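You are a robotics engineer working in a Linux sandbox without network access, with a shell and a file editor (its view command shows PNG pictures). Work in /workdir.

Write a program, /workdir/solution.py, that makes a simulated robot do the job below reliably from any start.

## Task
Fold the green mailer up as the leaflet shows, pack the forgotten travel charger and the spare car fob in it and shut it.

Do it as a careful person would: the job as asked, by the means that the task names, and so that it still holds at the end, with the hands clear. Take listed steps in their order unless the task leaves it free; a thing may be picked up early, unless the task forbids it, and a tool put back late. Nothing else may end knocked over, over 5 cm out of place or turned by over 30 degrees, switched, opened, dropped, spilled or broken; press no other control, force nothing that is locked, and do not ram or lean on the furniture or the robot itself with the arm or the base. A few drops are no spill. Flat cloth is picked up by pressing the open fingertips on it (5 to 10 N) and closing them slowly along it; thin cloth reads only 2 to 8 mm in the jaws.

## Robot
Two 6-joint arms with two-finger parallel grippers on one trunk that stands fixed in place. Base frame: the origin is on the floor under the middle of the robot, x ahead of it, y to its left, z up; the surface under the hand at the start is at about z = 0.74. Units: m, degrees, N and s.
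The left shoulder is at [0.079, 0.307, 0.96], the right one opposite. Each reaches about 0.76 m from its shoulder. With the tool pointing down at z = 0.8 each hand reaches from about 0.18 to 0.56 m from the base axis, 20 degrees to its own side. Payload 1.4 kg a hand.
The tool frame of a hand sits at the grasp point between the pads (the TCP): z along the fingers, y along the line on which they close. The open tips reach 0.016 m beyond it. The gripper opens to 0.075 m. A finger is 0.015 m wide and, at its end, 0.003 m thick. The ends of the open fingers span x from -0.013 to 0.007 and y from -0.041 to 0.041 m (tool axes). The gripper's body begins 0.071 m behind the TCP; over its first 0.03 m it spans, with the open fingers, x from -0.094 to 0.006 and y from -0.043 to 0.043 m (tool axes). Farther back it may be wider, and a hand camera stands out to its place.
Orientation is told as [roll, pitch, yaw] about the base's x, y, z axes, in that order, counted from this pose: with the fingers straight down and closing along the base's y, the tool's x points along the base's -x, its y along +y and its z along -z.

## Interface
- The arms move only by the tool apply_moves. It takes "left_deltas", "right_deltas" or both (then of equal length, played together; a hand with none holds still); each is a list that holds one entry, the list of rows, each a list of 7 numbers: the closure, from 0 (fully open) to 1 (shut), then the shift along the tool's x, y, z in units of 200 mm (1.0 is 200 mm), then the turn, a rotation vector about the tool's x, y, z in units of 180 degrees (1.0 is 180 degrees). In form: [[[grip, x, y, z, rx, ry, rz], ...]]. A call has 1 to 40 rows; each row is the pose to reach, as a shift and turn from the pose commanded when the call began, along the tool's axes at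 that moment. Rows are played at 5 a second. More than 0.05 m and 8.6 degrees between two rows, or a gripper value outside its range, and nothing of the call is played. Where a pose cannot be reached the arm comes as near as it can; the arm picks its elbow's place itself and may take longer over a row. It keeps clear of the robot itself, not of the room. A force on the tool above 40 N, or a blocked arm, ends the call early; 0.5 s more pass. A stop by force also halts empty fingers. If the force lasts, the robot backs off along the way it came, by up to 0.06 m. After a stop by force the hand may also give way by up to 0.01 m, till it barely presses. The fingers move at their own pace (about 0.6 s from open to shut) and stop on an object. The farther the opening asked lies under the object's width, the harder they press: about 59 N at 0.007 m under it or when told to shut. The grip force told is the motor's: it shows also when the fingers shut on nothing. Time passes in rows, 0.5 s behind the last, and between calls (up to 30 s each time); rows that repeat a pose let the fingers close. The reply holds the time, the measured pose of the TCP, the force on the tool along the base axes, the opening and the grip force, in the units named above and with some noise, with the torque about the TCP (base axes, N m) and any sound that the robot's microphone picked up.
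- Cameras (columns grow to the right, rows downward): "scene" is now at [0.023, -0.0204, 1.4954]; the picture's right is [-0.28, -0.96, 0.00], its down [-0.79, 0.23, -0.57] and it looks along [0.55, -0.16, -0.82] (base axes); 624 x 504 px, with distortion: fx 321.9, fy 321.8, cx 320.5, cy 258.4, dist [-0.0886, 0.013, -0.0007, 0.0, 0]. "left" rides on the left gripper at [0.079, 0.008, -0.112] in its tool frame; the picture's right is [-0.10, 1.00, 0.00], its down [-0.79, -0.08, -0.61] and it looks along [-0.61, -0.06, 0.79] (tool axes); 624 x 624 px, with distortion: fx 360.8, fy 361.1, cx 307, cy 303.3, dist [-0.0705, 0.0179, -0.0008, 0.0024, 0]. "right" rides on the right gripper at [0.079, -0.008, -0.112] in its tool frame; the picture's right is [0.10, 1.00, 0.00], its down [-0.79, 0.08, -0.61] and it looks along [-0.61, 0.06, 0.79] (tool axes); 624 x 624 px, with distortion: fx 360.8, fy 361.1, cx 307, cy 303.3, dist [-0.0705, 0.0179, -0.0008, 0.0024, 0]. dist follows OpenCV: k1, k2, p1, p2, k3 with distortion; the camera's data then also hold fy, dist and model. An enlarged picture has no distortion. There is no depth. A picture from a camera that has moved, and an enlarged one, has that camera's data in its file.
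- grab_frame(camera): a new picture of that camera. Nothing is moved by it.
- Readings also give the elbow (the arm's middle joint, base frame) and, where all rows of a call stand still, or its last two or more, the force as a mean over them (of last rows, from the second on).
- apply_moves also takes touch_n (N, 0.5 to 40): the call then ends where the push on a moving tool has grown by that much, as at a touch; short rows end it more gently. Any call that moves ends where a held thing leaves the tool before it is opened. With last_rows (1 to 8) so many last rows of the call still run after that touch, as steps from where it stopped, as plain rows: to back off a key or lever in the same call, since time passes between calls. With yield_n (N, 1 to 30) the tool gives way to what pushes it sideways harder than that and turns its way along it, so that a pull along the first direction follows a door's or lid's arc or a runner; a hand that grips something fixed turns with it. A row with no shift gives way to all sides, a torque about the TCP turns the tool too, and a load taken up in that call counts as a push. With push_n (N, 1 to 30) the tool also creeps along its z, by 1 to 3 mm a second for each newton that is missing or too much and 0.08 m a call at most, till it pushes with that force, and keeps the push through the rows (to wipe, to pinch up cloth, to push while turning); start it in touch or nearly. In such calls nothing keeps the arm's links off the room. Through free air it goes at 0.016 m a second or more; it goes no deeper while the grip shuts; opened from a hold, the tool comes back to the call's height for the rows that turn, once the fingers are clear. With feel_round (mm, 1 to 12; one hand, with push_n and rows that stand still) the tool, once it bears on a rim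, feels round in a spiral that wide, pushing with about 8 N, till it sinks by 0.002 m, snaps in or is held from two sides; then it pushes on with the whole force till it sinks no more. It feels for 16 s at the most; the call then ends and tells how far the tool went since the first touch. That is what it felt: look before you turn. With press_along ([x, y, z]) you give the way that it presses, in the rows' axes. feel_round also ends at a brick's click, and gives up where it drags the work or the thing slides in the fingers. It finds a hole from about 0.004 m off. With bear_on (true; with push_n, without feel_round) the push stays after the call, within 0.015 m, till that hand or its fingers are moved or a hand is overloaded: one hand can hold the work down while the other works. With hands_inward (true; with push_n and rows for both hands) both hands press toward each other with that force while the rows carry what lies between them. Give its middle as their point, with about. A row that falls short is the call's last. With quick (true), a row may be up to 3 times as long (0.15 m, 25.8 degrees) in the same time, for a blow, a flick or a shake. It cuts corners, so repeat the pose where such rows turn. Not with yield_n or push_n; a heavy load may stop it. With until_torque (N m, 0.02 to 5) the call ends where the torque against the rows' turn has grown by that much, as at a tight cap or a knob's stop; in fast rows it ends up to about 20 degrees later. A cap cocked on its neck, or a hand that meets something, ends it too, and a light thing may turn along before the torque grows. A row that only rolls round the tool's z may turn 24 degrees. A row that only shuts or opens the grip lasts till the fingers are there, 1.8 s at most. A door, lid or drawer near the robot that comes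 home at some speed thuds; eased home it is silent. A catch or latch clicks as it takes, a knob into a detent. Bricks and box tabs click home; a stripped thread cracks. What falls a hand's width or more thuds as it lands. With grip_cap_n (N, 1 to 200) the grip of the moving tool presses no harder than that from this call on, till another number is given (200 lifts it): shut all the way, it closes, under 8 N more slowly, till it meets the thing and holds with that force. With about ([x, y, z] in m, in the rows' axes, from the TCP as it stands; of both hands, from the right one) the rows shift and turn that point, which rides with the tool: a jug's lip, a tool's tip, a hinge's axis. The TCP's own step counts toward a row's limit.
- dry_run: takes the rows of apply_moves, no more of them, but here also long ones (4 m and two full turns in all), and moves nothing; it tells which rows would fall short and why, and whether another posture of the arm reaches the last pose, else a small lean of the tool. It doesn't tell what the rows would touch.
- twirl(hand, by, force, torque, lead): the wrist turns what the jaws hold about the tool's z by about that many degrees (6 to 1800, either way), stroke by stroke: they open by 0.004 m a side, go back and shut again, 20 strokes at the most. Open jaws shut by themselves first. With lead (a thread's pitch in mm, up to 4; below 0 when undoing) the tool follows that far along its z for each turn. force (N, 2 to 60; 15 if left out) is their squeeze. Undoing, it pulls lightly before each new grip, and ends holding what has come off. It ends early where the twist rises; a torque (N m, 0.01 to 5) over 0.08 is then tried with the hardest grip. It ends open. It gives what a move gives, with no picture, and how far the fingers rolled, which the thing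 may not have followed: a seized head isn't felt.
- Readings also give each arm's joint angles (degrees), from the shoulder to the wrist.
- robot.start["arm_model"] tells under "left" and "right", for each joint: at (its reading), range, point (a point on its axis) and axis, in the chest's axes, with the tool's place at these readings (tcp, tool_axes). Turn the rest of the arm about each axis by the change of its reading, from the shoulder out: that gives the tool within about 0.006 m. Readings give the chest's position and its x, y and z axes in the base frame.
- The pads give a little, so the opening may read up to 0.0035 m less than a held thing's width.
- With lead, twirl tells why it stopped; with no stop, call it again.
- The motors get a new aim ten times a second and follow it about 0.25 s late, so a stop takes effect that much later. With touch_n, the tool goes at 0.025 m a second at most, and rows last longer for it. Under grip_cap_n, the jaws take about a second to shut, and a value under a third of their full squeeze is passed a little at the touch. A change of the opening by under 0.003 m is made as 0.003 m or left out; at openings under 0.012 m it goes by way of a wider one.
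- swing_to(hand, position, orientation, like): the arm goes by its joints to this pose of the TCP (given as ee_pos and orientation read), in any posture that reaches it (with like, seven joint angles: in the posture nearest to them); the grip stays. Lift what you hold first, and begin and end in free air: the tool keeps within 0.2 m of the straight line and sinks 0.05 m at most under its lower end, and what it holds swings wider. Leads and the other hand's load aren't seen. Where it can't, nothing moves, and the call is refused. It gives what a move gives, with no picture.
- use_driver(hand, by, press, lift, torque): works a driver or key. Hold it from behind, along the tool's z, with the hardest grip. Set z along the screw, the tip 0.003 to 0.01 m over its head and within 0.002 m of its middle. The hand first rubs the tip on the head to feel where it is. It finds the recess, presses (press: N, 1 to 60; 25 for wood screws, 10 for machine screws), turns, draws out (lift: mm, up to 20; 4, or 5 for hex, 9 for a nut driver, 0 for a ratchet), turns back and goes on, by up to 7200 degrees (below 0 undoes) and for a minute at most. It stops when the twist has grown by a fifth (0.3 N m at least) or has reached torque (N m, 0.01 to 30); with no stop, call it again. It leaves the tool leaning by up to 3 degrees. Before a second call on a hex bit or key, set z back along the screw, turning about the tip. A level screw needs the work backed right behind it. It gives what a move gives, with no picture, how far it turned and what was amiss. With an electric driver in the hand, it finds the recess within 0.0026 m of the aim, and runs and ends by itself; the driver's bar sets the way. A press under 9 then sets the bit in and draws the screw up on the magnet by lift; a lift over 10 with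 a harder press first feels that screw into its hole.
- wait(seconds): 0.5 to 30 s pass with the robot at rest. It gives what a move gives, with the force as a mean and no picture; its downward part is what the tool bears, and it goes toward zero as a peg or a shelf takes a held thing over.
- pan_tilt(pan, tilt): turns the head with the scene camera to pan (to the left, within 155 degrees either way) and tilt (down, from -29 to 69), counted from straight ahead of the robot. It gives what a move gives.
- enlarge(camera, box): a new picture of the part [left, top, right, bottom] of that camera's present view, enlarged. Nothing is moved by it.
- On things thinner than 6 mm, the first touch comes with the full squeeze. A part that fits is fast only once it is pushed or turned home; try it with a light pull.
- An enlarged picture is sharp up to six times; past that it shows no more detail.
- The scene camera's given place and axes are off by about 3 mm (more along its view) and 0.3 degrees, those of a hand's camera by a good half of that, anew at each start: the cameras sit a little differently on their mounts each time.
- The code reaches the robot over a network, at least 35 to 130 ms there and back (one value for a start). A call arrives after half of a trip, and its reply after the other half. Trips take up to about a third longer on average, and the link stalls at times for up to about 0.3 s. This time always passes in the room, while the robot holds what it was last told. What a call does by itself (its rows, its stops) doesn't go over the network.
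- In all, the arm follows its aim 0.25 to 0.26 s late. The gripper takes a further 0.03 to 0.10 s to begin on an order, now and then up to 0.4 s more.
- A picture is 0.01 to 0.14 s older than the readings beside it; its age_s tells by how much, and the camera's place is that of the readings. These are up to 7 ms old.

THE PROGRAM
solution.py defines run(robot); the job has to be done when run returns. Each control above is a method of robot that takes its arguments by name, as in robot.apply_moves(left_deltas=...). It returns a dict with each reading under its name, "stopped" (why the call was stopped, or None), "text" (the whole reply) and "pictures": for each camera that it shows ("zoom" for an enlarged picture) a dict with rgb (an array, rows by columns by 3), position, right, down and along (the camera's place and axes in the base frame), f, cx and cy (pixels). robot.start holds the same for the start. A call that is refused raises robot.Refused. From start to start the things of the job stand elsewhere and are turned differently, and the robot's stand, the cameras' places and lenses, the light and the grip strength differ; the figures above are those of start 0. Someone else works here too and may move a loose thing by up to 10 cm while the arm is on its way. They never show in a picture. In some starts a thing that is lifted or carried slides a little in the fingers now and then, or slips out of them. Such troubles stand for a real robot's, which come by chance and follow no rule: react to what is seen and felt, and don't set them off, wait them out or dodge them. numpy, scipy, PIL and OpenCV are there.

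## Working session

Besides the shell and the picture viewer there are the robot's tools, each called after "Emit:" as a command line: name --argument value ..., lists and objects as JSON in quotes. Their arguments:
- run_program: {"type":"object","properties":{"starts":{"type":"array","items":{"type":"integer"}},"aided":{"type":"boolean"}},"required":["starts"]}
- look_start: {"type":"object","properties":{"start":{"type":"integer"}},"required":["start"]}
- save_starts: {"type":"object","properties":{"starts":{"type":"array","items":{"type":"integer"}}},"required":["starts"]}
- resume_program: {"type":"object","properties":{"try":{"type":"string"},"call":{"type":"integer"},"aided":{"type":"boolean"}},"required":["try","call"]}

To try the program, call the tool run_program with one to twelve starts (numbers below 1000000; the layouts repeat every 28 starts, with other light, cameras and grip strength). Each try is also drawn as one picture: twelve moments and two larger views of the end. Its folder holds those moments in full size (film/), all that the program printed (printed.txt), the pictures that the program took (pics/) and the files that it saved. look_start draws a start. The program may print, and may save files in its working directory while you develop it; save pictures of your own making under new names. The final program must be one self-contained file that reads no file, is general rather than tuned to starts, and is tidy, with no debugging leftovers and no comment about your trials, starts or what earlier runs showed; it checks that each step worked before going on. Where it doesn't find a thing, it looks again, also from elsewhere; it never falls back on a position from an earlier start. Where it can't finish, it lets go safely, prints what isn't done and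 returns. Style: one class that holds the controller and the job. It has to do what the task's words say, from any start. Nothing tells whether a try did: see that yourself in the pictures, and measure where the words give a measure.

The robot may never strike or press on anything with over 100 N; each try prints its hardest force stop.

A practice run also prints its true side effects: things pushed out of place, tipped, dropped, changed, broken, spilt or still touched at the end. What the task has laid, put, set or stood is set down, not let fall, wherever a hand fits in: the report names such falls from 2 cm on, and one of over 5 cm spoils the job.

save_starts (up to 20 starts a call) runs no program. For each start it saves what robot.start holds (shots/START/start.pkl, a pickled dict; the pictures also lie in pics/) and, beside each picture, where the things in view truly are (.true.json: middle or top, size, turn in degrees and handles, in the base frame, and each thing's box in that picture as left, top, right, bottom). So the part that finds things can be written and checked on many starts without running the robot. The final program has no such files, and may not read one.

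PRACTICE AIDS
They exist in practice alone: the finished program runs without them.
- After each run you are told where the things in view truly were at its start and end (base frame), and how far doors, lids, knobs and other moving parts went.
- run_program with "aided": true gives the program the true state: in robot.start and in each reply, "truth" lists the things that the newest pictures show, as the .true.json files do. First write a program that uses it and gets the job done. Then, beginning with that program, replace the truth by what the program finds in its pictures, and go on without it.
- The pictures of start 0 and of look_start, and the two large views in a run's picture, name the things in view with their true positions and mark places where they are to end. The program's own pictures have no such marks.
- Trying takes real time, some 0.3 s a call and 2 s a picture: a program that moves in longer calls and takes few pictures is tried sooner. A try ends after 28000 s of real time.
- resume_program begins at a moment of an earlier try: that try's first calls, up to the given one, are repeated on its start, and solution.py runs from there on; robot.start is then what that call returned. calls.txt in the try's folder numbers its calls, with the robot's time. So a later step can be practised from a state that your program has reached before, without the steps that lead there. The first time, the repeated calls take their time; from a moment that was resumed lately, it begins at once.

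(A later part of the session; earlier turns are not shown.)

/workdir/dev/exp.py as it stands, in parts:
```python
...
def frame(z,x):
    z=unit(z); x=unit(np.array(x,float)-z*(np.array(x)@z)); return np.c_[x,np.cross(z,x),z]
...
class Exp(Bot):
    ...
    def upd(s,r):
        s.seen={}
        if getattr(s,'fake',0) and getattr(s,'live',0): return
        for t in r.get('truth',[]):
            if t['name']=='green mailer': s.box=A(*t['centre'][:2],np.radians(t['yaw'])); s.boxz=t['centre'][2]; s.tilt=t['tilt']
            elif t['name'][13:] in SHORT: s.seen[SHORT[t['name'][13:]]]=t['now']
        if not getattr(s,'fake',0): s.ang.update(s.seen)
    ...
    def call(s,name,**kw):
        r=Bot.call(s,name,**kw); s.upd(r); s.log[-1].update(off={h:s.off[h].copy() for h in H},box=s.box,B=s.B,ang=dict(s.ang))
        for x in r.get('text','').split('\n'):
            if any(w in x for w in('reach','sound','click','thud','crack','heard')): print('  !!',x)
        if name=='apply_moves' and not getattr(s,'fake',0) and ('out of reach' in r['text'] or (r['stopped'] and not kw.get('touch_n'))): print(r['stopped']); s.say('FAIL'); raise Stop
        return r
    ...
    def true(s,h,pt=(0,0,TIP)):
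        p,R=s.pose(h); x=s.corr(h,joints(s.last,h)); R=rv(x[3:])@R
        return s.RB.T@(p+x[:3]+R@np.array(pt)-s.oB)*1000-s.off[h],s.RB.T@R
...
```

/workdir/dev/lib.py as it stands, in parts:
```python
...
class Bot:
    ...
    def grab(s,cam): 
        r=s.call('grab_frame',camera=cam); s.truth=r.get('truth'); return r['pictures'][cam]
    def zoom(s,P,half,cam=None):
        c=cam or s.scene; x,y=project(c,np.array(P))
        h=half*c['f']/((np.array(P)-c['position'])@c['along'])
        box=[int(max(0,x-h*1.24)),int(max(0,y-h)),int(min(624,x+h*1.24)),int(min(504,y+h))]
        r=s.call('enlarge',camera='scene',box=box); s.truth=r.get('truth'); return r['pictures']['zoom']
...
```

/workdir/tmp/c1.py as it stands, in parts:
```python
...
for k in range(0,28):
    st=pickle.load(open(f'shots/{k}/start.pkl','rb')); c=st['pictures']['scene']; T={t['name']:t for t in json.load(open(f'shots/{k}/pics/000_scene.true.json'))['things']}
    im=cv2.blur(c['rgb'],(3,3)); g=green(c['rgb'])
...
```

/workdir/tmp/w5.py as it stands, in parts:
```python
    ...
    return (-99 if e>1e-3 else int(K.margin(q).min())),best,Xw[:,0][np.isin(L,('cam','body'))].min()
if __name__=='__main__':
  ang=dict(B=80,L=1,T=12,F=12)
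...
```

```bash
mkdir -p /workdir/src; cd /workdir/src; cat > a_head.py <<'E'
"""Fold the green mailer, pack the travel charger and the car fob in it and shut it.

Lengths are in mm, angles in degrees and forces in N. Paths are given in the mailer's frame (u to
its right, v toward the lid, z up from the table). Each is written for the right hand and is
mirrored when the left hand runs it.
"""
from collections import namedtuple

import cv2
import numpy as np
from scipy.ndimage import map_coordinates
from scipy.optimize import least_squares
from scipy.spatial.transform import Rotation

HANDS = ("left", "right")
OTHER = {"left": "right", "right": "left"}
SIDE = {"left": -1, "right": 1}
U, V, UP = np.eye(3)
TABLE = 740.0
AHEAD = {"x": 0.0, "y": 0.0, "yaw": -90.0}  # the frame of a mailer that faces the robot from its foot

TIP = 16.0  # the fingertips lie this far beyond the TCP
OPEN = 75.0
FULL_GRIP = 200
JOINTS = [0, 1, 3, 4, 5, 6]  # the entries of a joint reading that belong to real joints
STIFFNESS = 1000 * np.array([75, 75, 70, 10.5, 11, 10])  # of these joints, in N mm per radian

CARD = 3.0
HALF_WIDTH, HALF_DEPTH, WALL, RIM, LID, TUCK = 96.2, 57.5, 67.1, 6.9, 111.7, 59.7
ITEMS = {"charger": (50, 42, 20), "fob": (74, 36, 17)}

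# A waypoint: `point` of the tool is to be `at` a place and to push there with `force`.
Way = namedtuple("Way", "at axes gap point force", defaults=(0.0, (0, 0, TIP), (0, 0, 0)))


def vec(*values):
    return np.array(values, float)


def unit(vector):
    return vector / np.maximum(np.linalg.norm(vector, axis=-1, keepdims=True), 1e-9)


def wrap(angle):
    return (angle + 180) % 360 - 180


def heading(angle):
    return vec(np.cos(np.radians(angle)), np.sin(np.radians(angle)), 0)


def bearing(vector):
    return np.degrees(np.arctan2(vector[1], vector[0]))


def spin(axis, angle=1.0):
    """The matrix that turns about `axis` by `angle` times the axis' length."""
    return cv2.Rodrigues(np.radians(angle) * np.asarray(axis, float))[0]


def turn_of(matrix):
    return np.degrees(Rotation.from_matrix(matrix).as_rotvec())


def tool(camera, lean=0.0, tilt=0.0, toward=0.0):
    """Fingers down with the camera on bearing `camera`; the hand leans toward the camera by
    `lean` and then toward the bearing `toward` by `tilt`."""
    upright = np.column_stack([heading(camera), heading(camera - 90), -UP])
    return spin(heading(toward + 90), tilt) @ spin(heading(camera + 90), lean) @ upright


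def shifted(way, *offset):
    """The waypoint moved by an offset and without its push."""
    return way._replace(at=way.at + vec(*offset), force=(0, 0, 0))


def backed(way, distance):
    """The waypoint drawn back along the fingers."""
    return shifted(way, *(-distance * way.axes[:, 2]))


def turned(way, matrix, centre):
    return way._replace(at=matrix @ (way.at - vec(*centre)) + centre, axes=matrix @ way.axes)


def mirrored(way):
    world, hand = vec(-1, 1, 1), vec(1, -1, 1)
    return Way(world * way.at, world[:, None] * way.axes * hand, way.gap, hand * way.point,
               world * way.force)


def cut_pattern():
    """The mailer's panels: name -> (parent, point on the crease, direction away from it, outline)."""
    def both(half):
        return half + [(-u, v) for u, v in half[::-1]]

    panels = {
        "base": (None, None, None, both([(96.2, -57.5), (96.2, 57.5)])),
        "front": ("base", -57.5 * V, -V, both([(93, -124.5), (93, -57.5)])),
        "back": ("base", 57.5 * V, V, both([(93, 57.5), (93, 124.6)])),
        "lid": ("back", 124.6 * V, V, both([(84.8, 124.6), (84.8, 236.3)])),
        "tuck": ("lid", 236.3 * V, V, both([(80, 236.3), (80, 276), (77, 286), (70, 293), (60, 296)])),
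    }
    ear = [(93, 60.5), (142.5, 60.5), (145.8, 64), (145.8, 107.5), (121, 121), (93, 122.5)]
    flaps = {
        "front ear": ("front", [(u, -v) for u, v in ear[::-1]]),
        "back ear": ("back", ear),
        "wing": ("lid", [(84.8, 126.5), (95, 127.5), (105, 132), (115, 139.5), (125, 150), (134, 161),
                         (142.3, 173.5), (142.3, 208.5), (84.8, 228.5)]),
        "outer": ("base", [(96.2, -58.5), (163.3, -58.5), (163.3, 58.5), (96.2, 58.5)]),
        "rim": ("{} outer", [(163.3, -54.7), (170.2, -54.7), (170.2, 54.7), (163.3, 54.7)]),
        "inner": ("{} rim", [(170.2, -54.7), (234.5, -51.5), (234.5, 51.5), (170.2, 54.7)]),
    }
    for hand, sign in SIDE.items():
        for name, (parent, outline) in flaps.items():
            panels[f"{hand} {name}"] = (parent.format(hand), sign * outline[0][0] * U, sign * U,
                                        [(sign * u, v) for u, v in outline[::sign]])
    return {name: (*panel[:3], np.array([(u, v, 0.0) for u, v in panel[3]]))
            for name, panel in panels.items()}


PANELS = cut_pattern()
CREASES = [name for name in PANELS if name != "base"]
CAMERA_SHIFT, CAMERA_TURN = ("dx", "dy", "dz"), ("rx", "ry", "rz")


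E
cat > c_eyes.py <<'E'
    # ------------------------------------------------------------------ pictures

    def take_view(self, camera, picture):
        """A picture with its camera's data in mm and with maps of where it is green or wood-coloured."""
        rgb = cv2.GaussianBlur(picture["rgb"].astype(np.float32), (0, 0), 0.7) + 4
        red, green, blue = rgb[..., 0], rgb[..., 1], rgb[..., 2]
        rival = np.maximum(red, 0.95 * blue)
        view = {
            "rgb": rgb,
            "place": 1000 * vec(*picture["position"]),
            "axes": np.array([picture["right"], picture["down"], picture["along"]], float),
            "focal": vec(picture["f"], picture.get("fy", picture["f"])),
            "centre": vec(picture["cx"], picture["cy"]),
            "dist": vec(*picture.get("dist", [0] * 5)),
            "green": np.clip(((green - rival) / (green + rival) - 0.02) / 0.13, 0, 1),
        }
        if camera != "scene" or camera not in self.wood:
            grid = np.array([(x, y, TABLE) for x in range(340, 640, 10) for y in range(-450, 450, 10)])
            pixels = self.project(view, grid)
            colours = self.sample(rgb, pixels)[self.sample(view["green"], pixels, 1) < 0.3]
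            if len(colours) > 50:
                bright = colours[:, 0] > 0.6 * np.percentile(colours[:, 0], 80)
                self.wood[camera] = np.median(colours[bright], axis=0)
        wood = view["wood"] = self.wood.get(camera, np.median(rgb, axis=(0, 1)))
        warmth = (red - blue) / (red + blue) > 0.5 * (wood[0] - wood[2]) / (wood[0] + wood[2])
        view["warm"] = (warmth & (red > 0.45 * wood[0]) & (view["green"] < 0.5)).astype(np.float32)
        return view

    def grab(self, camera="scene"):
        return self.take_view(camera, self.call("grab_frame", camera=camera)["pictures"][camera])

    def enlarge(self, points):
        """An enlarged scene picture that holds these points."""
        pixels = self.project(self.overview, points)
        size = vec(*self.overview["green"].shape[::-1])
        half = size / 2 * np.clip((np.ptp(pixels, axis=0) / size).max(), 0.17, 1)
        middle = np.clip((pixels.min(axis=0) + pixels.max(axis=0)) / 2, half, size - half)
        box = [int(edge) for edge in (*(middle - half), *(middle + half))]
        return self.take_view("scene", self.call("enlarge", camera="scene", box=box)["pictures"]["zoom"])

    @staticmethod
    def project(view, points):
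        """The pixels at which points of the base frame show."""
        local = (points - view["place"]) @ view["axes"].T
        flat = np.clip(local[..., :2] / np.maximum(local[..., 2:], 1.0), -2, 2)
        x, y = flat[..., 0], flat[..., 1]
        k1, k2, p1, p2, k3 = view["dist"]
        r2 = np.minimum(x * x + y * y, 2.5)
        scale = 1 + r2 * (k1 + r2 * (k2 + r2 * k3))
        bent = np.stack([x * scale + 2 * p1 * x * y + p2 * (r2 + 2 * x * x),
                         y * scale + p1 * (r2 + 2 * y * y) + 2 * p2 * x * y], axis=-1)
        return view["centre"] + view["focal"] * bent

    @staticmethod
    def sample(image, pixels, outside=0.0):
        def read(plane):
            return map_coordinates(plane, [pixels[..., 1], pixels[..., 0]], order=1, cval=outside)

        if image.ndim == 2:
            return read(image)
        return np.stack([read(image[..., k]) for k in range(3)], axis=-1)

    @staticmethod
    def adjusted(view, state):
        """The view with its camera shifted and turned as the state says."""
        if CAMERA_SHIFT[0] not in state:
            return view
        return dict(view, place=view["place"] + [state[key] for key in CAMERA_SHIFT],
                    axes=spin([state[key] for key in CAMERA_TURN]).T @ view["axes"])

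    # ------------------------------------------------------------------ seeing the mailer

    @staticmethod
    def edge_marks():
        """Points along every panel's outline: panel, place, outward direction and whether it is cut."""
        marks = []
        for index, (name, (_, crease, away, outline)) in enumerate(PANELS.items()):
            creases = [panel[1:3] for panel in PANELS.values() if panel[0] == name]
            creases += [(crease, away)] * (crease is not None)
            for start, end in zip(outline, np.roll(outline, -1, axis=0)):
                outward = np.cross(unit(end - start), UP)
                cut = not any(abs((start - point) @ way) + abs((end - point) @ way) < 1
                              for point, way in creases)
                count = max(1, int(np.linalg.norm(end - start) / 5))
                for share in (np.arange(count) + 0.5) / count:
                    point = start + share * (end - start)
                    if not (name == "front" and cut and abs(point[0]) < 13):
                        marks.append((index, point, outward, cut))
        return tuple(np.array(column) for column in zip(*marks))

    @staticmethod
    def panel_frames(state):
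        """Each panel's turn and origin in the base frame."""
        frames = {"base": (spin(UP, state["yaw"]), vec(state["x"], state["y"], TABLE + CARD / 2))}
        for name in CREASES:
            parent, crease, away, _ = PANELS[name]
            fold = spin((away[1], -away[0], 0), state[name])
            axes, origin = frames[parent]
            frames[name] = (axes @ fold, axes @ (crease - fold @ crease) + origin)
        return frames

    def outlines(self, state):
        return [PANELS[name][3] @ axes.T + origin
                for name, (axes, origin) in self.panel_frames(state).items()]

    def telling_marks(self, state, eye):
        """The marks at which the green should be seen to end, their places on the panels' faces,
        and which of them are cut edges that show in front of other panels."""
        panel, point, outward, cut = self.marks
        frames = list(self.panel_frames(state).values())
        axes = np.array([frame[0] for frame in frames])[panel]
        places = np.einsum("nij,nj->ni", axes, point) + np.array([frame[1] for frame in frames])[panel]
        sight = np.einsum("nji,nj->ni", axes, unit(eye - places))
        along = np.cross(UP, outward)
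        across = unit(np.cross(along, sight))
        across *= np.sign(np.sum(across * outward, axis=1))[:, None]
        beside = places + 3 * np.einsum("nij,nj->ni", axes, across)
        distance = np.linalg.norm(beside - eye, axis=1)
        covered, hidden = np.zeros((2, len(panel)), bool)
        for (turn, origin), (*_, outline) in zip(frames, PANELS.values()):
            start, rays = (eye - origin) @ turn, unit(beside - eye) @ turn
            reach = -start[2] / np.where(np.abs(rays[:, 2]) < 1e-6, 1e-6, rays[:, 2])
            normals = np.cross(np.roll(outline, -1, axis=0) - outline, UP)
            hit = ((start + reach[:, None] * rays) @ normals.T <= np.sum(outline * normals, axis=1)).all(1)
            covered |= hit
            hidden |= hit & (reach < distance)
        inset = cut & covered & ~hidden & (np.sum(sight * outward, axis=1) > 0.4)
        face = np.where(cut[:, None], UP * np.sign(sight[:, 2:]), across) * CARD / 2
        chosen = np.flatnonzero(~covered | inset)
        return chosen, (point + face)[chosen], across[chosen], inset[chosen]

    def mark_pixels(self, view, state, chosen, points):
        frames = list(self.panel_frames(state).values())
        panel = self.marks[0][chosen]
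        axes = np.array([frame[0] for frame in frames])[panel]
        origins = np.array([frame[1] for frame in frames])[panel]
        return self.project(self.adjusted(view, state), np.einsum("nij,nj->ni", axes, points) + origins)

    def silhouette(self, view, state):
        mask = np.zeros(view["green"].shape, np.uint8)
        for outline in self.outlines(state):
            rim = np.linspace(outline, np.roll(outline, -1, axis=0), 3, endpoint=False)
            pixels = self.project(self.adjusted(view, state), rim.transpose(1, 0, 2).reshape(-1, 3))
            cv2.fillPoly(mask, [np.round(8 * pixels).astype(np.int32)], 1, shift=3)
        return mask

    def likeness(self, view, state, with_edges):
        """How much of the picture's green the mailer explains in this state, less the wood it covers."""
        if "evidence" not in view:
            view["evidence"] = 1.15 * view["green"] - 0.85 * view["warm"] - 0.15
        score = float(view["evidence"][self.silhouette(view, state) > 0].sum())
        if with_edges:
            chosen, points, across, inset = self.telling_marks(state, view["place"])
            pixels = self.mark_pixels(view, state, chosen[inset], (points + across)[inset])
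            pixels_per_mm = view["focal"][0] / (view["place"][2] - TABLE)
            score += 30 * pixels_per_mm ** 2 * (0.2 - self.sample(view["evidence"], pixels)).clip(-0.3).sum()
        return score

    def scan(self, view, state, ranges):
        """Tries each named value through its range in turn and keeps what looks most alike."""
        state = dict(state)
        for _ in range(2 if len(ranges) > 1 else 1):
            for key, (low, high) in ranges.items():
                values = np.linspace(low, high, 41)
                scores = [self.likeness(view, {**state, key: value}, key in CREASES) for value in values]
                state[key] = values[np.argmax(scores - 1e-3 * np.abs(values - state[key]))]
        return state

    def find_edges(self, view, state, reach):
        """Looks to both sides of each telling mark for the place where the green ends."""
        chosen, points, across, _ = self.telling_marks(state, self.adjusted(view, state)["place"])
        pixels = self.mark_pixels(view, state, chosen, points)
        along = np.cross(UP, self.marks[2][chosen])
        tangent = unit(self.mark_pixels(view, state, chosen, points + along) - pixels)
        normal = tangent[:, ::-1] * (1, -1)
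        outward = self.mark_pixels(view, state, chosen, points + across) - pixels
        normal *= np.sign(np.sum(normal * outward, axis=1))[:, None]
        steps = np.arange(-reach - 3, reach + 3.1, 0.5)
        line = pixels[:, None] + steps[:, None] * normal[:, None]
        green, warm = self.sample(view["green"], line, np.nan), self.sample(view["warm"], line)
        drop = np.nan_to_num(green[:, 3:-9] - green[:, 9:-3]) * (warm[:, 8:-4] + warm[:, 11:-1] > 0.5)
        steps = steps[6:-6]
        best = np.argmax(drop * np.exp(-0.5 * (steps / reach) ** 2), axis=1)
        weight = drop.clip(0) * (np.abs(steps - steps[best, None]) < 2.6)
        offset = weight @ steps / (weight.sum(axis=1) + 1e-9)
        found = drop[np.arange(len(best)), best] > 0.5
        return chosen[found], points[found], (pixels + offset[:, None] * normal)[found], normal[found]

    def refine(self, view, state, spread):
        """Fits the values named in `spread` to the picture's edges. Returns the state, its covariance
        and the number of matched marks on each panel."""
        keys, sigma = list(spread), vec(*spread.values())
        start = vec(*(state[key] for key in keys))
        change = np.zeros(len(keys))
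        for reach in (14, 14, 8, 8, 5, 3, 3):
            state = {**state, **dict(zip(keys, start + change))}
            chosen, points, edges, normal = self.find_edges(view, state, reach)

            def misses(trial):
                return np.sum((edges - self.mark_pixels(view, trial, chosen, points)) * normal, axis=1)

            miss = misses(state)
            slopes = np.array([(miss - misses({**state, key: state[key] + 0.1})) / 0.1 for key in keys]).T
            step = np.zeros(len(keys))
            for _ in range(4):
                weight = 0.25 / (1 + ((miss - slopes @ step) / (reach / 4)) ** 2)
                covariance = np.linalg.inv(slopes.T * weight @ slopes + np.diag(sigma ** -2))
                step = covariance @ (slopes.T * weight @ miss - change / sigma ** 2)
            change += step
        matched = self.marks[0][chosen[np.abs(miss - slopes @ step) < 1.5]]
        support = dict(zip(PANELS, np.bincount(matched, minlength=len(PANELS))))
        return {**state, **dict(zip(keys, start + change))}, covariance, support

    # ------------------------------------------------------------------ seeing the table

    def table_map(self, view, image, height):
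        """An image as seen from above at a height over the table, 4 mm to a cell."""
        return self.sample(image, self.project(view, self.cells + height * UP))

    def find_blank(self, view):
        """A rough state of the flat mailer from the largest green patch on the table, or None."""
        green = (self.table_map(view, view["green"], CARD) > 0.5).astype(np.uint8)
        green = cv2.morphologyEx(green, cv2.MORPH_CLOSE, np.ones((3, 3)))
        count, labels, stats, _ = cv2.connectedComponentsWithStats(green)
        if count < 2 or stats[1:, 4].max() * 16 < 50000:
            return None
        middle = self.cells[labels == 1 + np.argmax(stats[1:, 4])].mean(axis=0)
        flat = dict.fromkeys(CREASES, 0.0)
        trials = [dict(flat, yaw=yaw, **dict(zip("xy", middle - 49 * heading(yaw + 90))))
                  for yaw in range(-180, 180, 5)]
        state = max(trials, key=lambda trial: self.likeness(view, trial, False))
        return self.scan(view, state, {key: (state[key] - span, state[key] + span)
                                       for key, span in (("x", 50), ("y", 50), ("yaw", 15))})

E
cat > /workdir/tmp/t1.py <<'E'
import sys,pickle,json,time,glob
src=open('/workdir/src/a_head.py').read()+'class J:\n'+open('/workdir/src/c_eyes.py').read()
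exec(src)
np.set_printoptions(precision=1,suppress=True,linewidth=200)
def mk():
    j=J(); j.wood={}; j.marks=j.edge_marks(); j.cells=np.stack(np.meshgrid(np.arange(100,900,4.),np.arange(-720,720,4.),[TABLE],indexing='ij'),-1)[:,:,0]; return j
if __name__=='__main__':
  o=np.vstack([p[3] for p in PANELS.values()]); print(len(mk().marks[0]))
  for k in range(28):
    st=pickle.load(open(f'/workdir/shots/{k}/start.pkl','rb')); T={t['name']:t for t in json.load(open(f'/workdir/shots/{k}/pics/000_scene.true.json'))['things']}['green mailer']
    j=mk(); t=time.time(); v=j.take_view('scene',st['pictures']['scene']); s=j.find_blank(v); t1=time.time()-t
    if s is None: print(k,'none'); continue
    tr=vec(T['centre'][0]*1000,T['centre'][1]*1000,T['yaw']); g=lambda s: wrap(vec(s['x'],s['y'],s['yaw'])-tr)
    s2,C,sup=j.refine(v,s,dict(x=20,y=20,yaw=5)); print(k,g(s),g(s2),sum(sup.values()),'%.2f %.2f'%(t1,time.time()-t-t1))
E
cd /workdir; python3 tmp/t1.py
```

```text
1133
0 [2.  0.3 0.2] [ 2.1  0.8 -0. ] 275 0.43 0.05
1 [-0.7  6.4 -0.8] [-1.5  6.2 -0.8] 297 0.41 0.04
2 [4.4 3.1 0.8] [-1.2  1.9  0.2] 327 0.47 0.05
3 [ 2.1 -1.9  0. ] [ 0.9 -2.2 -0.1] 234 0.47 0.05
4 [4.7 1.3 0.5] [2.5 0.4 0.5] 335 0.45 0.05
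5 [ 6.6 -0.1  0.2] [4.7 1.6 0.2] 283 0.46 0.05
6 [4.5 5.3 0. ] [ 2.1  6.8 -0.4] 240 0.69 0.09
7 [ 4.1 -4.8  0. ] [ 4.3 -4.6  0.4] 246 0.67 0.04
8 [-0.4  2.7  0.2] [ 1.9  2.7 -0.5] 256 0.45 0.05
9 [2.4 4.2 0.5] [ 1.9  4.1 -0. ] 243 0.54 0.06
10 [5.9 4.3 0.8] [2.9 2.8 0.5] 241 0.57 0.05
11 [-4.8  9.9 -1. ] [-3.  10.1 -0.1] 170 0.44 0.05
12 [ 8.5 -3.8 -0.2] [ 7.3 -3.9  0.2] 304 0.46 0.05
13 [10.   5.9  0.8] [7.9 4.5 0.6] 251 0.48 0.05
14 [ 5.1  5.7 -0.5] [ 5.5  6.5 -0.2] 305 0.45 0.06
15 [ 5.4 -9.5 -1.2] [ 6.6 -3.8 -0.5] 233 0.45 0.05
16 [-0.9 -3.1 -0.2] [-2.6 -2.4 -0.2] 333 0.44 0.06
17 [ 1.9  2.4 -0.5] [ 0.1  3.7 -1. ] 327 0.57 0.07
18 [-0.7  5.4  0.2] [-1.4  4.7 -0.1] 327 0.53 0.05
19 [ 3.   1.8 -0.5] [2.6 1.7 0.2] 334 0.44 0.05
20 [1.3 7.3 0.2] [-2.6  8.3  0.7] 174 0.54 0.07
21 [ 0.2 -0.4 -0.2] [-0.  -0.4 -0.2] 314 0.53 0.05
22 [-0.8 -0.8 -0.5] [-2.  -0.6 -0.4] 286 0.48 0.05
23 [-0.9 -1.3 -0.2] [-1.5  0.4 -0.6] 323 0.47 0.06
24 [2.3 1.8 1.2] [1.4 3.  1. ] 258 0.47 0.05
25 [ 4.5 -2.7 -0.8] [ 2.8 -3.3 -0.4] 224 0.45 0.05
26 [ 5.7  3.7 -1.5] [-0.3  6.2 -0.5] 183 0.47 0.05
27 [ 5.8 -1.1  0.5] [ 5.1 -0.   0.2] 303 0.48 0.06
```

```bash
cd /workdir; cat > tmp/t2.py <<'E'
from t1 import *
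NM={'F':'front','B':'back','L':'lid','T':'tuck'}
for S,h in(('L','left'),('R','right')): NM.update({S+'FE':h+' front ear',S+'BE':h+' back ear',S+'W':h+' wing',S+'O':h+' outer',S+'T':h+' rim',S+'I':h+' inner'})
def draw(j,v,s):
    im=(v['rgb'][...,::-1]-4).clip(0,255).astype('u1').copy(); ch,p,a,ins=j.telling_marks(s,j.adjusted(v,s)['place'])
    for x,i in zip(j.mark_pixels(v,s,ch,p),ins): cv2.circle(im,tuple(int(t) for t in x.round()),1,(255,0,255) if i else (255,255,0),-1)
    return im
if __name__=='__main__':
  rng=np.random.default_rng(0); ims=[]
  for r in ('029','033','034','037','038','041','044','048'):
    L=pickle.load(open(glob.glob(f'/workdir/runs/{r}_*/log.pkl')[0],'rb')); j=mk(); j.take_view('scene',L[0]['r']['pictures']['scene'])
    for l in L:
        if l['name']!='enlarge' or 'ang' not in l: continue
        v=j.take_view('scene',l['r']['pictures']['zoom']); tr=dict.fromkeys(CREASES,0.); tr.update({NM[k]:a for k,a in l['ang'].items()}); tr.update(x=l['box'][0]*1000,y=l['box'][1]*1000+6,yaw=np.degrees(l['box'][2]))
        for rep in range(2):
            s={k:a+rng.normal()*(5 if k in 'xy' else 1.5 if k=='yaw' else 3 if abs(a)>3 else 1) for k,a in tr.items()}; t=time.time()
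            s,C,sup=j.refine(v,s,dict(x=10,y=10,yaw=3,**{k:8 if abs(tr[k])>3 else 2 for k in CREASES})); sd=dict(zip(['x','y','yaw']+CREASES,np.sqrt(np.diag(C))))
            print(r,l['n'],'%.2fs'%(time.time()-t),' '.join(f"{k}{s[k]-tr[k]:+.1f}" for k in('x','y','yaw')),' '.join(f"{a}{tr[k]:.0f}{s[k]-tr[k]:+.0f}({sd[k]:.0f})" for a,k in NM.items() if abs(tr[k])>3 or abs(s[k]-tr[k])>2.5))
        ims.append(draw(j,v,s)[:500])
  ims+=[ims[0]*0]*(-len(ims)%3); cv2.imwrite('/workdir/tmp/a.png',cv2.resize(np.vstack([np.hstack(ims[i:i+3]) for i in range(0,len(ims),3)]),None,fx=.8,fy=.8,interpolation=cv2.INTER_AREA))
E
cd tmp; python3 t2.py
```

```text
029 47 0.08s x+1.2 y-2.7 yaw-0.1 B38-0(1) T12+1(1)
029 47 0.08s x+0.9 y-2.7 yaw-0.0 B38-1(1) T12+1(1)
029 51 0.08s x+0.8 y-1.7 yaw+0.2 B136+0(1) T12+0(2)
029 51 0.08s x+0.7 y-1.6 yaw+0.2 B136-0(1) T12-1(2)
029 54 0.08s x+2.1 y-3.8 yaw+0.1 B78-0(1) T12+29(1) RBE-1+3(1)
029 54 0.07s x+1.3 y-3.9 yaw-0.0 B78+1(1) T12+0(1)
033 70 0.08s x+2.3 y-2.5 yaw-0.4 F88-1(0) B71-1(1) T12-1(1)
033 70 0.08s x+2.3 y-2.5 yaw-0.4 F88-1(0) B71-1(1) T12-0(1)
034 83 0.08s x+1.9 y-2.5 yaw+0.5 F90-2(0) B64-0(1) T12-6(8) LFE94+2(2) LBE84+1(1)
034 83 0.08s x+1.9 y-2.5 yaw+0.4 F90-2(0) B64-1(1) T12+1(8) LFE94+2(1) LBE84+1(1)
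037 103 0.08s x+1.4 y-7.0 yaw+0.3 F84-2(0) B84-4(8) T5-0(8) LFE88-1(8) LBE85+5(8) LO64-3(4) LT60+1(5) LI45+3(6)
037 103 0.08s x+1.5 y-2.1 yaw+0.3 F84+4(8) B84+0(8) T5-2(8) LFE88+2(8) LBE85-1(8) LO64+2(5) LT60+2(5) LI45-0(6) RFE-1+3(2)
038 106 0.08s x+1.8 y+3.2 yaw-0.3 F84-2(0) B83-2(1) T5-4(8) LFE90+1(3) LBE90+5(8) LO90+6(1) LT70-5(8) LI110-3(8) RFE-1-3(2)
038 106 0.07s x+1.6 y-2.4 yaw-0.3 F84-2(0) B83+1(1) T5+1(8) LFE90-9(2) LBE90+3(8) LO90+1(1) LT70+3(8) LI110-2(8)
038 108 0.08s x+1.7 y+2.4 yaw-0.4 F84-2(0) B83-1(1) T5-2(8) LFE90-1(1) LBE90-1(1) LO90+5(1) LT69-3(8) LI110-0(8)
038 108 0.08s x+1.7 y+2.2 yaw-0.4 F84-2(0) B83-1(1) T5-2(8) LFE90-1(1) LBE90-1(1) LO90+5(1) LT69+2(8) LI110-3(8)
041 120 0.08s x+1.6 y-1.9 yaw-0.2 F89-2(0) B87+0(1) T5+3(3) LFE90-6(5) LBE90+1(8) LO90+1(0) LT81+4(8) LI99-3(8) RFE145+27(1) RBE86+1(1)
041 120 0.08s x+1.6 y-1.8 yaw-0.2 F89-2(0) B87+0(1) T5+4(3) LFE90-9(3) LBE90+0(8) LO90+1(0) LT81-5(8) LI99+2(8) RFE145+27(1) RBE86+1(1)
044 146 0.08s x+1.7 y-2.6 yaw-0.3 F89-2(0) B89-0(1) T10+0(1) LFE90-8(1) LBE90-9(1) LO90+1(0) LT81-5(8) LI98+6(8) RFE90-8(1) RBE90-9(1) RO90+1(0) RT81-1(8) RI98+1(8)
044 146 0.08s x+1.7 y-2.6 yaw-0.3 F89-2(0) B89-0(1) T10-0(1) LFE90-9(1) LBE90-9(1) LO90+1(0) LT81+2(8) LI98+1(8) RFE90-8(1) RBE90-9(1) RO90+1(0) RT81-2(8) RI98+3(8)
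044 160 0.08s x+2.5 y-3.2 yaw-0.6 F89-2(0) B90-3(1) LFE90-9(1) LBE90-1(8) LW95-2(1) LO90+1(0) LT81-3(8) LI99+1(8) RFE90-8(1) RBE90-8(1) RW94-1(1) RO90+1(0) RT81+2(8) RI98+0(8)
044 160 0.08s x+2.5 y-2.8 yaw-0.6 F89-2(0) B90-0(1) LFE90-8(1) LBE90-9(1) LW95+0(1) LO90+1(0) LT81+3(8) LI99-1(8) RFE90-8(1) RBE90-9(1) RW94-0(1) RO90+1(0) RT81-9(8) RI98-2(8)
044 165 0.08s x+1.6 y-2.6 yaw-0.7 F89-2(0) B90+2(1) T44-2(1) LFE90+3(8) LBE90-10(1) LW95+0(1) LO90+1(0) LT81-3(8) LI99-0(8) RFE90-8(1) RBE90-9(1) RW94+0(1) RO90+1(0) RT81+3(8) RI98+2(8)
044 165 0.08s x+1.6 y-2.3 yaw-0.7 F89-2(0) B90+1(1) T44-3(1) LFE90-8(1) LBE90-9(1) LW95+1(1) LO90+1(0) LT81+4(8) LI99-2(8) RFE90-8(1) RBE90+2(8) RW94-0(1) RO90+1(0) RT81+1(8) RI98+3(8)
048 180 0.08s x+1.8 y+1.4 yaw+0.2 F90-2(0) B90+2(0) L67-0(8) T107+2(8) LFE90-4(8) LBE90-7(7) LW95-3(8) LO90+5(1) LT81+3(8) LI99+1(8) RFE90-2(8) RBE90-0(8) RW94-1(8) RO90-3(1) RT81-7(8) RI98-3(8)
048 180 0.07s x+1.2 y-8.1 yaw+0.2 F90-2(1) B90+2(0) L67-4(2) T107-12(8) LFE90+1(8) LBE90+2(8) LW95+5(8) LO90-3(1) LT81+1(8) LI99-2(8) RFE90-2(1) RBE90-3(1) RW94-1(8) RO90+5(0) RT81-0(8) RI98-2(8)
048 186 0.08s x+1.8 y-2.8 yaw-0.1 F89-2(0) B91+2(0) L91-1(8) T88+2(8) LFE90-9(1) LBE90-10(1) LW95+4(8) LO90+1(0) LT81-5(8) LI99-2(8) RFE90+4(8) RBE90-10(1) RW94-0(8) RO90+1(0) RT81+2(8) RI98-2(8)
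048 186 0.08s x+1.8 y-3.0 yaw-0.1 F89-2(0) B91+2(0) L91-3(8) T88+6(8) LFE90-9(1) LBE90-11(1) LW95-0(8) LO90+1(0) LT81-2(8) LI99-2(8) RFE90-8(1) RBE90-9(1) RW94-2(8) RO90+7(6) RT81+1(8) RI98-0(8)
```

View /workdir/tmp/a.png

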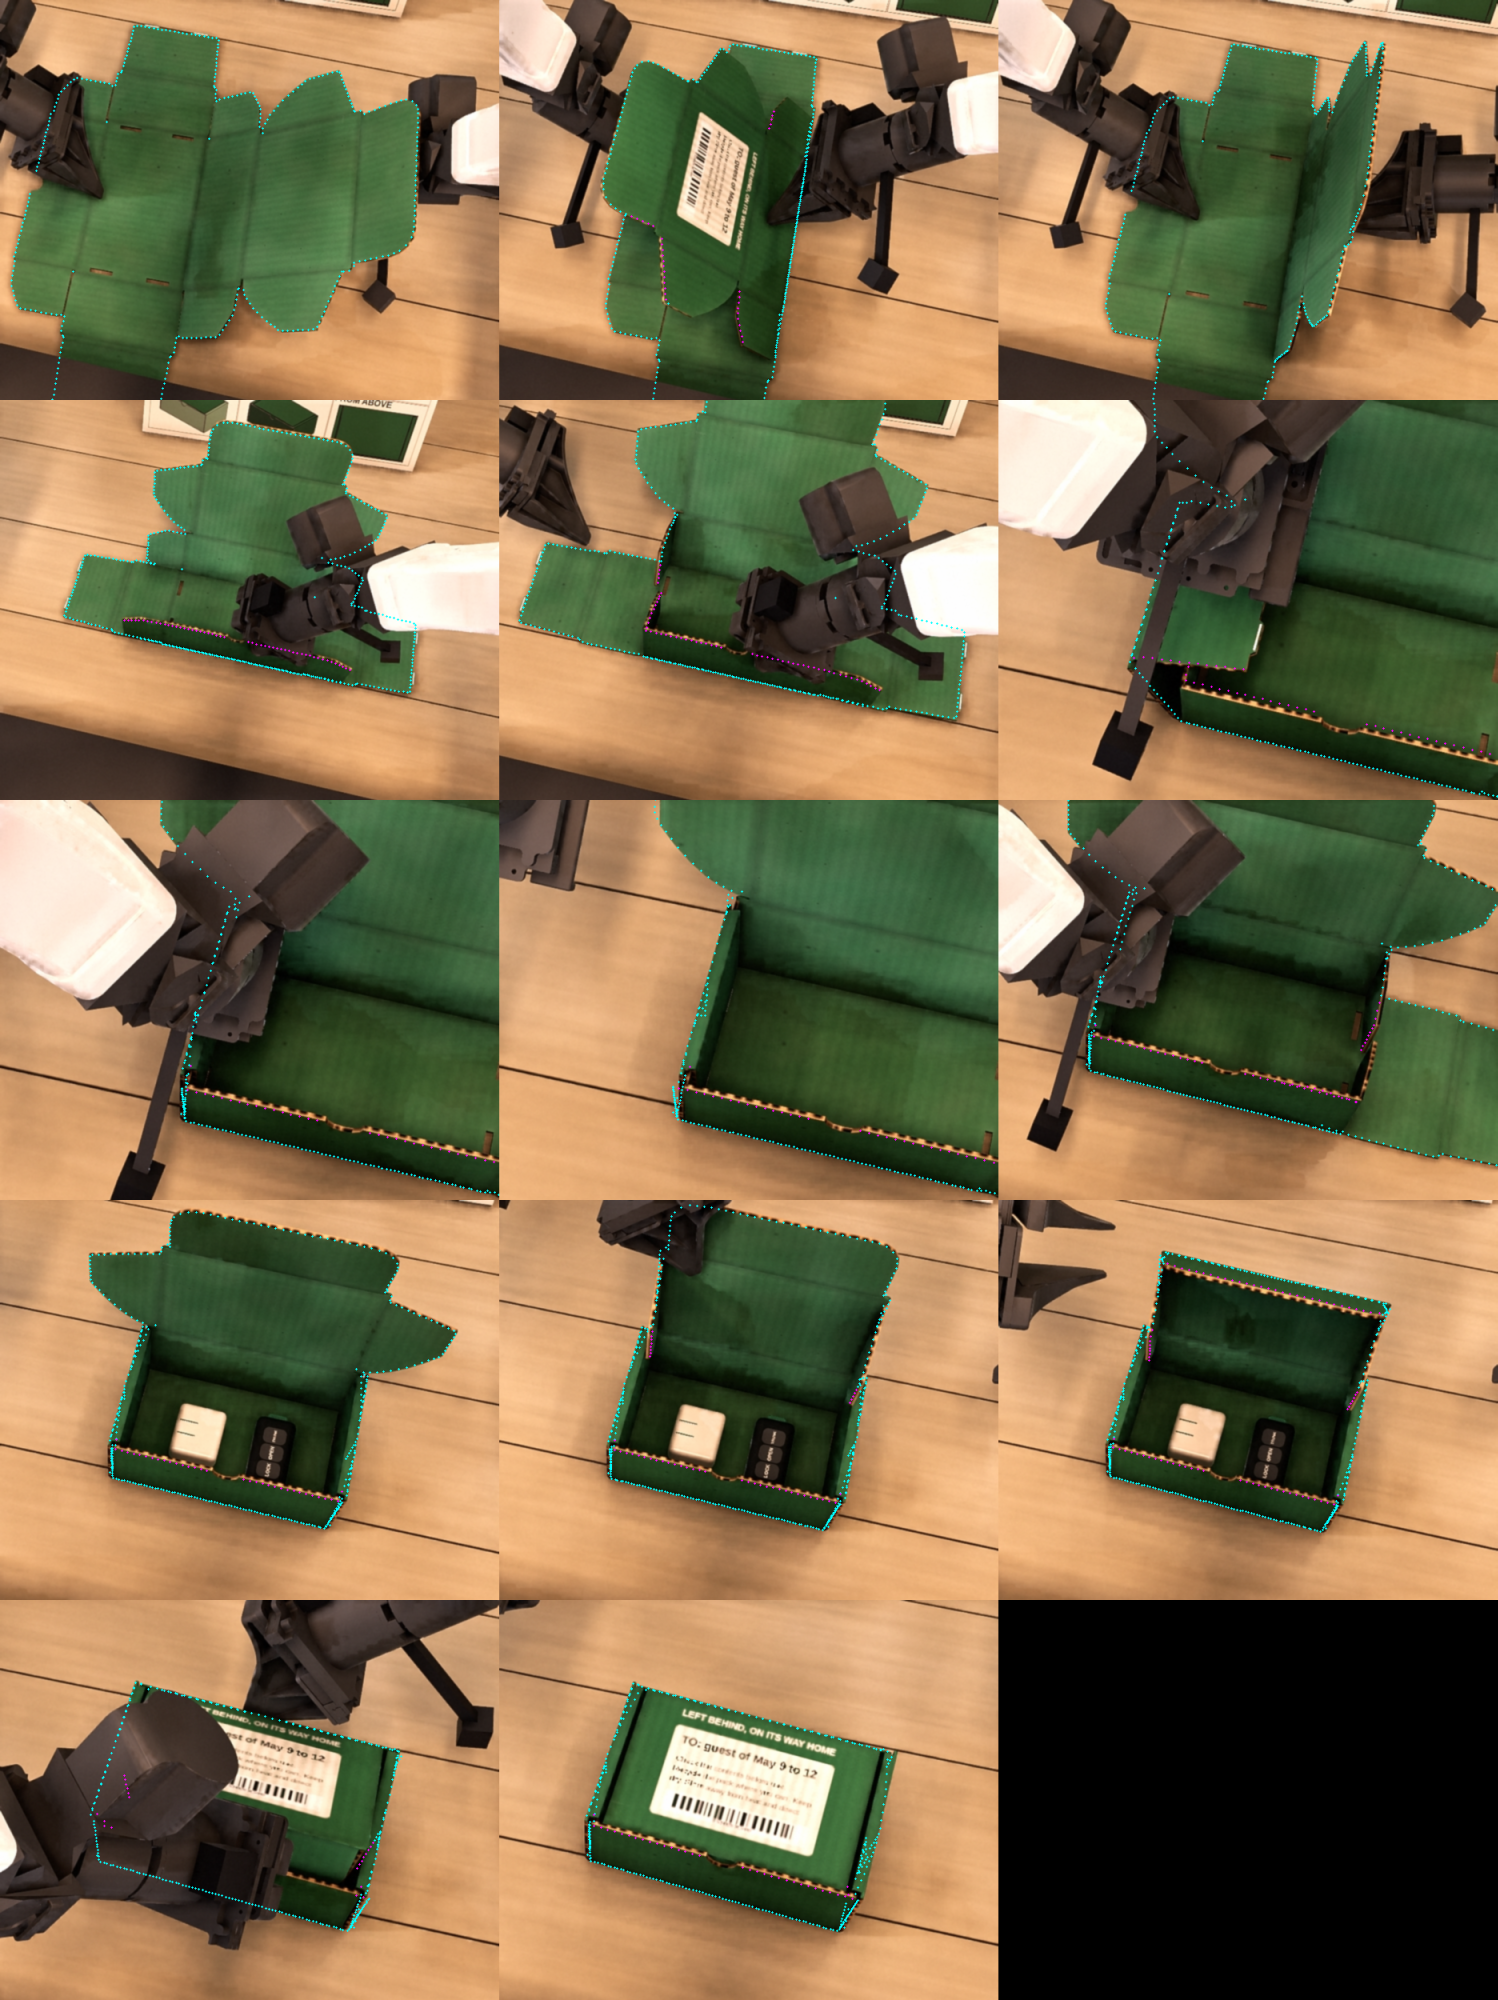

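```bash
cd /workdir/src; python3 - <<'E'
s=open('c_eyes.py').read()
s=s.replace('beside = places + 3 * np','beside = places + 1.6 * np')
s+='''    def read_table(self, view):
        """Notes how far each cell is from anything but bare table or mailer, the table's front edge
        and the foot of whatever stands at the back."""
        colour = self.table_map(view, view["rgb"], 0) / view["wood"]
        tint = np.abs(np.log((colour[..., 2] + 1e-3) / (colour[..., 0] + 1e-3)))
        bare = (tint < 0.13) & (colour[..., 0] > 0.62)
        other = (~bare & (self.table_map(view, view["green"], 0) < 0.5)).astype(np.uint8)
        other = cv2.morphologyEx(other, cv2.MORPH_OPEN, np.ones((3, 3)))
        _, labels, stats, _ = cv2.connectedComponentsWithStats(other)
        other[stats[labels, 4] * 16 < 9000] = 0
        self.room = 4 * cv2.distanceTransform(1 - other, cv2.DIST_L2, 5)
        xs, middle = self.cells[:, 0, 0], other[:, np.abs(self.cells[0, :, 1]) < 360].mean(axis=1)
        self.front_edge = xs[(xs < 400) & (middle > 0.4)].max(initial=xs[0])
        self.back_limit = xs[(xs > 560) & (middle > 0.12)].min(initial=xs[-1])

    @staticmethod
    def item_pixels(view, name):
        """Where the picture is white like the charger or black like the fob."""
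        colour = view["rgb"] / view["wood"]
        if name == "charger":
            wood_tint = np.log(view["wood"][0] / view["wood"][2])
            mask = (np.log(colour[..., 2] / colour[..., 0]) > 0.42 * wood_tint) & (colour[..., 2] > 0.9)
        else:
            mask = colour[..., :2].max(axis=-1) < 0.5
        return (mask & (view["green"] < 0.5)).astype(np.float32)

    def item_candidates(self, view, name):
        """Middles of the patches that have the item's colour and about its size, the likeliest first."""
        length, width, height = ITEMS[name]
        mask = (self.table_map(view, self.item_pixels(view, name), height / 2) > 0.5).astype(np.uint8)
        mask = cv2.morphologyEx(cv2.morphologyEx(mask, cv2.MORPH_CLOSE, np.ones((2, 2))),
                                cv2.MORPH_OPEN, np.ones((4, 4)))
        ground = self.table_map(view, np.maximum(view["warm"], view["green"]), height / 2)
        count, labels, stats, _ = cv2.connectedComponentsWithStats(mask)
        found = []
        for label in range(1, count):
            size = stats[label, 4] * 16 / (length * width)
            patch = (labels == label).astype(np.uint8)
            ring = cv2.dilate(patch, np.ones((11, 11))) > cv2.dilate(patch, np.ones((5, 5)))
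            if 0.4 < size < 2.2 and ground[ring].mean() > 0.65:
                found.append((abs(np.log(size / 1.2)) - ground[ring].mean(), *self.cells[patch > 0].mean(0)))
        return [vec(*entry[1:]) for entry in sorted(found)]

    def fit_item(self, view, name, middle):
        """Fits the item's block to the picture near a place: x, y, yaw and how well it matches (0 to 1)."""
        length, width, height = ITEMS[name]
        outline = [(a * (length / 2 - c), b * (width / 2 - 4 + c)) for a in (-1, 1) for b in (-1, 1)
                   for c in (0, 4)]
        corners = np.array([(u, v, z) for u, v in outline for z in (2, height - 1)])
        near = np.zeros(view["green"].shape, np.uint8)
        around = middle + np.array([60 * heading(angle) + 10 * UP for angle in range(0, 360, 20)])
        cv2.fillPoly(near, [self.project(view, around).astype(np.int32)], 1)
        seen = cv2.morphologyEx(self.item_pixels(view, name), cv2.MORPH_CLOSE, np.ones((7, 7))) * near
        seen = cv2.morphologyEx(seen, cv2.MORPH_OPEN, np.ones((7, 7))) > 0

        def match(pose):
            block = corners @ spin(UP, pose[2]).T + (pose[0], pose[1], TABLE)
            mask = np.zeros_like(near)
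            hull = cv2.convexHull(np.round(8 * self.project(view, block)).astype(np.int32))
            cv2.fillConvexPoly(mask, hull, 1, shift=3)
            return np.count_nonzero(mask & seen) / max(np.count_nonzero(mask | seen), 1)

        pose = vec(middle[0], middle[1], 0)
        for spans in ((12, 12, 90), (6, 6, 90), (3, 3, 12)):
            for axis, span in enumerate(spans):
                pose = max(pose + np.outer(np.linspace(-span, span, 25), np.eye(3)[axis]), key=match)
        return (*pose, match(pose))

'''
open('c_eyes.py','w').write(s)
E
cat > /workdir/tmp/t3.py <<'E'
from t1 import *
ims=[]
for k in range(28):
    st=pickle.load(open(f'/workdir/shots/{k}/start.pkl','rb')); T={t['name'].split()[-1]:t for t in json.load(open(f'/workdir/shots/{k}/pics/000_scene.true.json'))['things']}
    j=mk(); p=st['pictures']['scene']; v=j.take_view('scene',p); j.read_table(v); o=f'{k} edge {j.front_edge} back {j.back_limit}'
    for n in ITEMS:
        c=j.item_candidates(v,n); o+=f' | {n} {len(c)}'
        if c and n in T:
            q=dict(p,rgb=cv2.resize(p['rgb'],None,fx=3,fy=3,interpolation=cv2.INTER_CUBIC),f=p['f']*3,fy=p['fy']*3,cx=p['cx']*3+1,cy=p['cy']*3+1); x,y=j.project(v,c[0])*3; x=int(max(0,x-150)); y=int(max(0,y-150)); q.update(rgb=q['rgb'][y:y+300,x:x+300],cx=q['cx']-x,cy=q['cy']-y)
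            r=j.fit_item(j.take_view('scene',q),n,c[0]); o+=f" {vec(*r[:2])-1000*vec(*T[n]['centre'][:2])} {(r[2]-T[n]['yaw']+90)%180-90:.0f} {r[3]:.2f}"
    print(o)
    im=j.table_map(v,v['rgb'],0)[...,::-1].clip(0,255).astype('u1'); im[j.room==0]//=3; im[int((j.front_edge-100)/4)]=(0,0,255); im[int((j.back_limit-100)/4)]=(255,0,0); ims.append(im[::-1,::-1])
cv2.imwrite('/workdir/tmp/a.png',np.vstack([np.hstack(ims[i:i+4]) for i in range(0,28,4)]))
E
cd ../tmp; python3 t3.py
```

```text
0 edge 288.0 back 608.0 | charger 3 [2.4 2.9] -0 0.83 | fob 0
1 edge 336.0 back 836.0 | charger 2 [1.9 5.9] -6 0.78 | fob 1 [-3.6  8.3] 0 0.80
2 edge 188.0 back 700.0 | charger 1 [2.5 4.5] 0 0.87 | fob 1 [3.1 5.2] -0 0.77
3 edge 240.0 back 564.0 | charger 2 [358.7 -88.1] 72 0.61 | fob 2 [-1.1 -1.2] 2 0.87
4 edge 240.0 back 564.0 | charger 1 [2.8 2.8] 0 0.83 | fob 2 [-197.8  568.3] 82 0.42
5 edge 216.0 back 564.0 | charger 1 [4.7 5.3] -7 0.80 | fob 0
6 edge 212.0 back 564.0 | charger 1 [5.4 8.4] 5 0.78 | fob 0
7 edge 240.0 back 564.0 | charger 4 [ 7.5 -1.2] -7 0.81 | fob 2 [ 8.  -9.7] 1 0.78
8 edge 340.0 back 564.0 | charger 7 [3.3 1.6] 6 0.82 | fob 1 [-3.   1.3] 2 0.80
9 edge 292.0 back 564.0 | charger 1 [3.7 4. ] 10 0.84 | fob 5 [ 5.1 10.7] -2 0.80
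10 edge 332.0 back 564.0 | charger 1 [  232.7 -1058.5] 12 0.64 | fob 1 [2.7 1.8] 2 0.81
11 edge 236.0 back 564.0 | charger 2 [-0.6  7.7] 7 0.81 | fob 1 [-111.9  627.4] -55 0.60
12 edge 284.0 back 684.0 | charger 1 [12.1 -0.1] 15 0.81 | fob 2 [ 9.4 -6.2] -8 0.68
13 edge 220.0 back 564.0 | charger 1 [7.4 5.2] -3 0.83 | fob 1 [11.8  2.5] 5 0.77
14 edge 340.0 back 752.0 | charger 1 [5.1 8.2] -2 0.95 | fob 2 [8.  7.9] -4 0.82
15 edge 220.0 back 564.0 | charger 2 [ 6.3 -5.5] 6 0.90 | fob 1 [ 6.3 -5.7] 0 0.74
16 edge 236.0 back 720.0 | charger 1 [-0.2 -3.7] 2 0.91 | fob 0
17 edge 340.0 back 896.0 | charger 4 [243.9  64.9] -20 0.55 | fob 1 [0.2 2.4] 2 0.65
18 edge 236.0 back 564.0 | charger 2 [2.3 8.1] 6 0.75 | fob 0
19 edge 240.0 back 716.0 | charger 2 [1.  2.2] 2 0.89 | fob 1 [2.3 7.3] 0 0.73
20 edge 336.0 back 564.0 | charger 3 [442.4 -16.2] 88 0.39 | fob 3 [-332.4  511.5] 28 0.47
21 edge 236.0 back 728.0 | charger 2 [4.1 2.8] -6 0.79 | fob 2 [-0.3 -1.6] 7 0.77
22 edge 288.0 back 564.0 | charger 4 [ 435.  -434.7] -86 0.49 | fob 2 [-1.5 -1.3] 1 0.81
23 edge 288.0 back 772.0 | charger 2 [ 1.  -0.1] -4 0.79 | fob 2 [-1.6  3. ] 2 0.79
24 edge 336.0 back 848.0 | charger 4 [ 365.8 -227.3] -40 0.56 | fob 0
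25 edge 240.0 back 564.0 | charger 2 [7.8 3.5] 0 0.82 | fob 0
26 edge 216.0 back 696.0 | charger 4 [ 491.4 -738.7] -28 0.58 | fob 2 [-0.9  5.9] -8 0.78
27 edge 232.0 back 564.0 | charger 2 [4.3 0.9] 12 0.74 | fob 1 [3.7 3. ] -0 0.84
```

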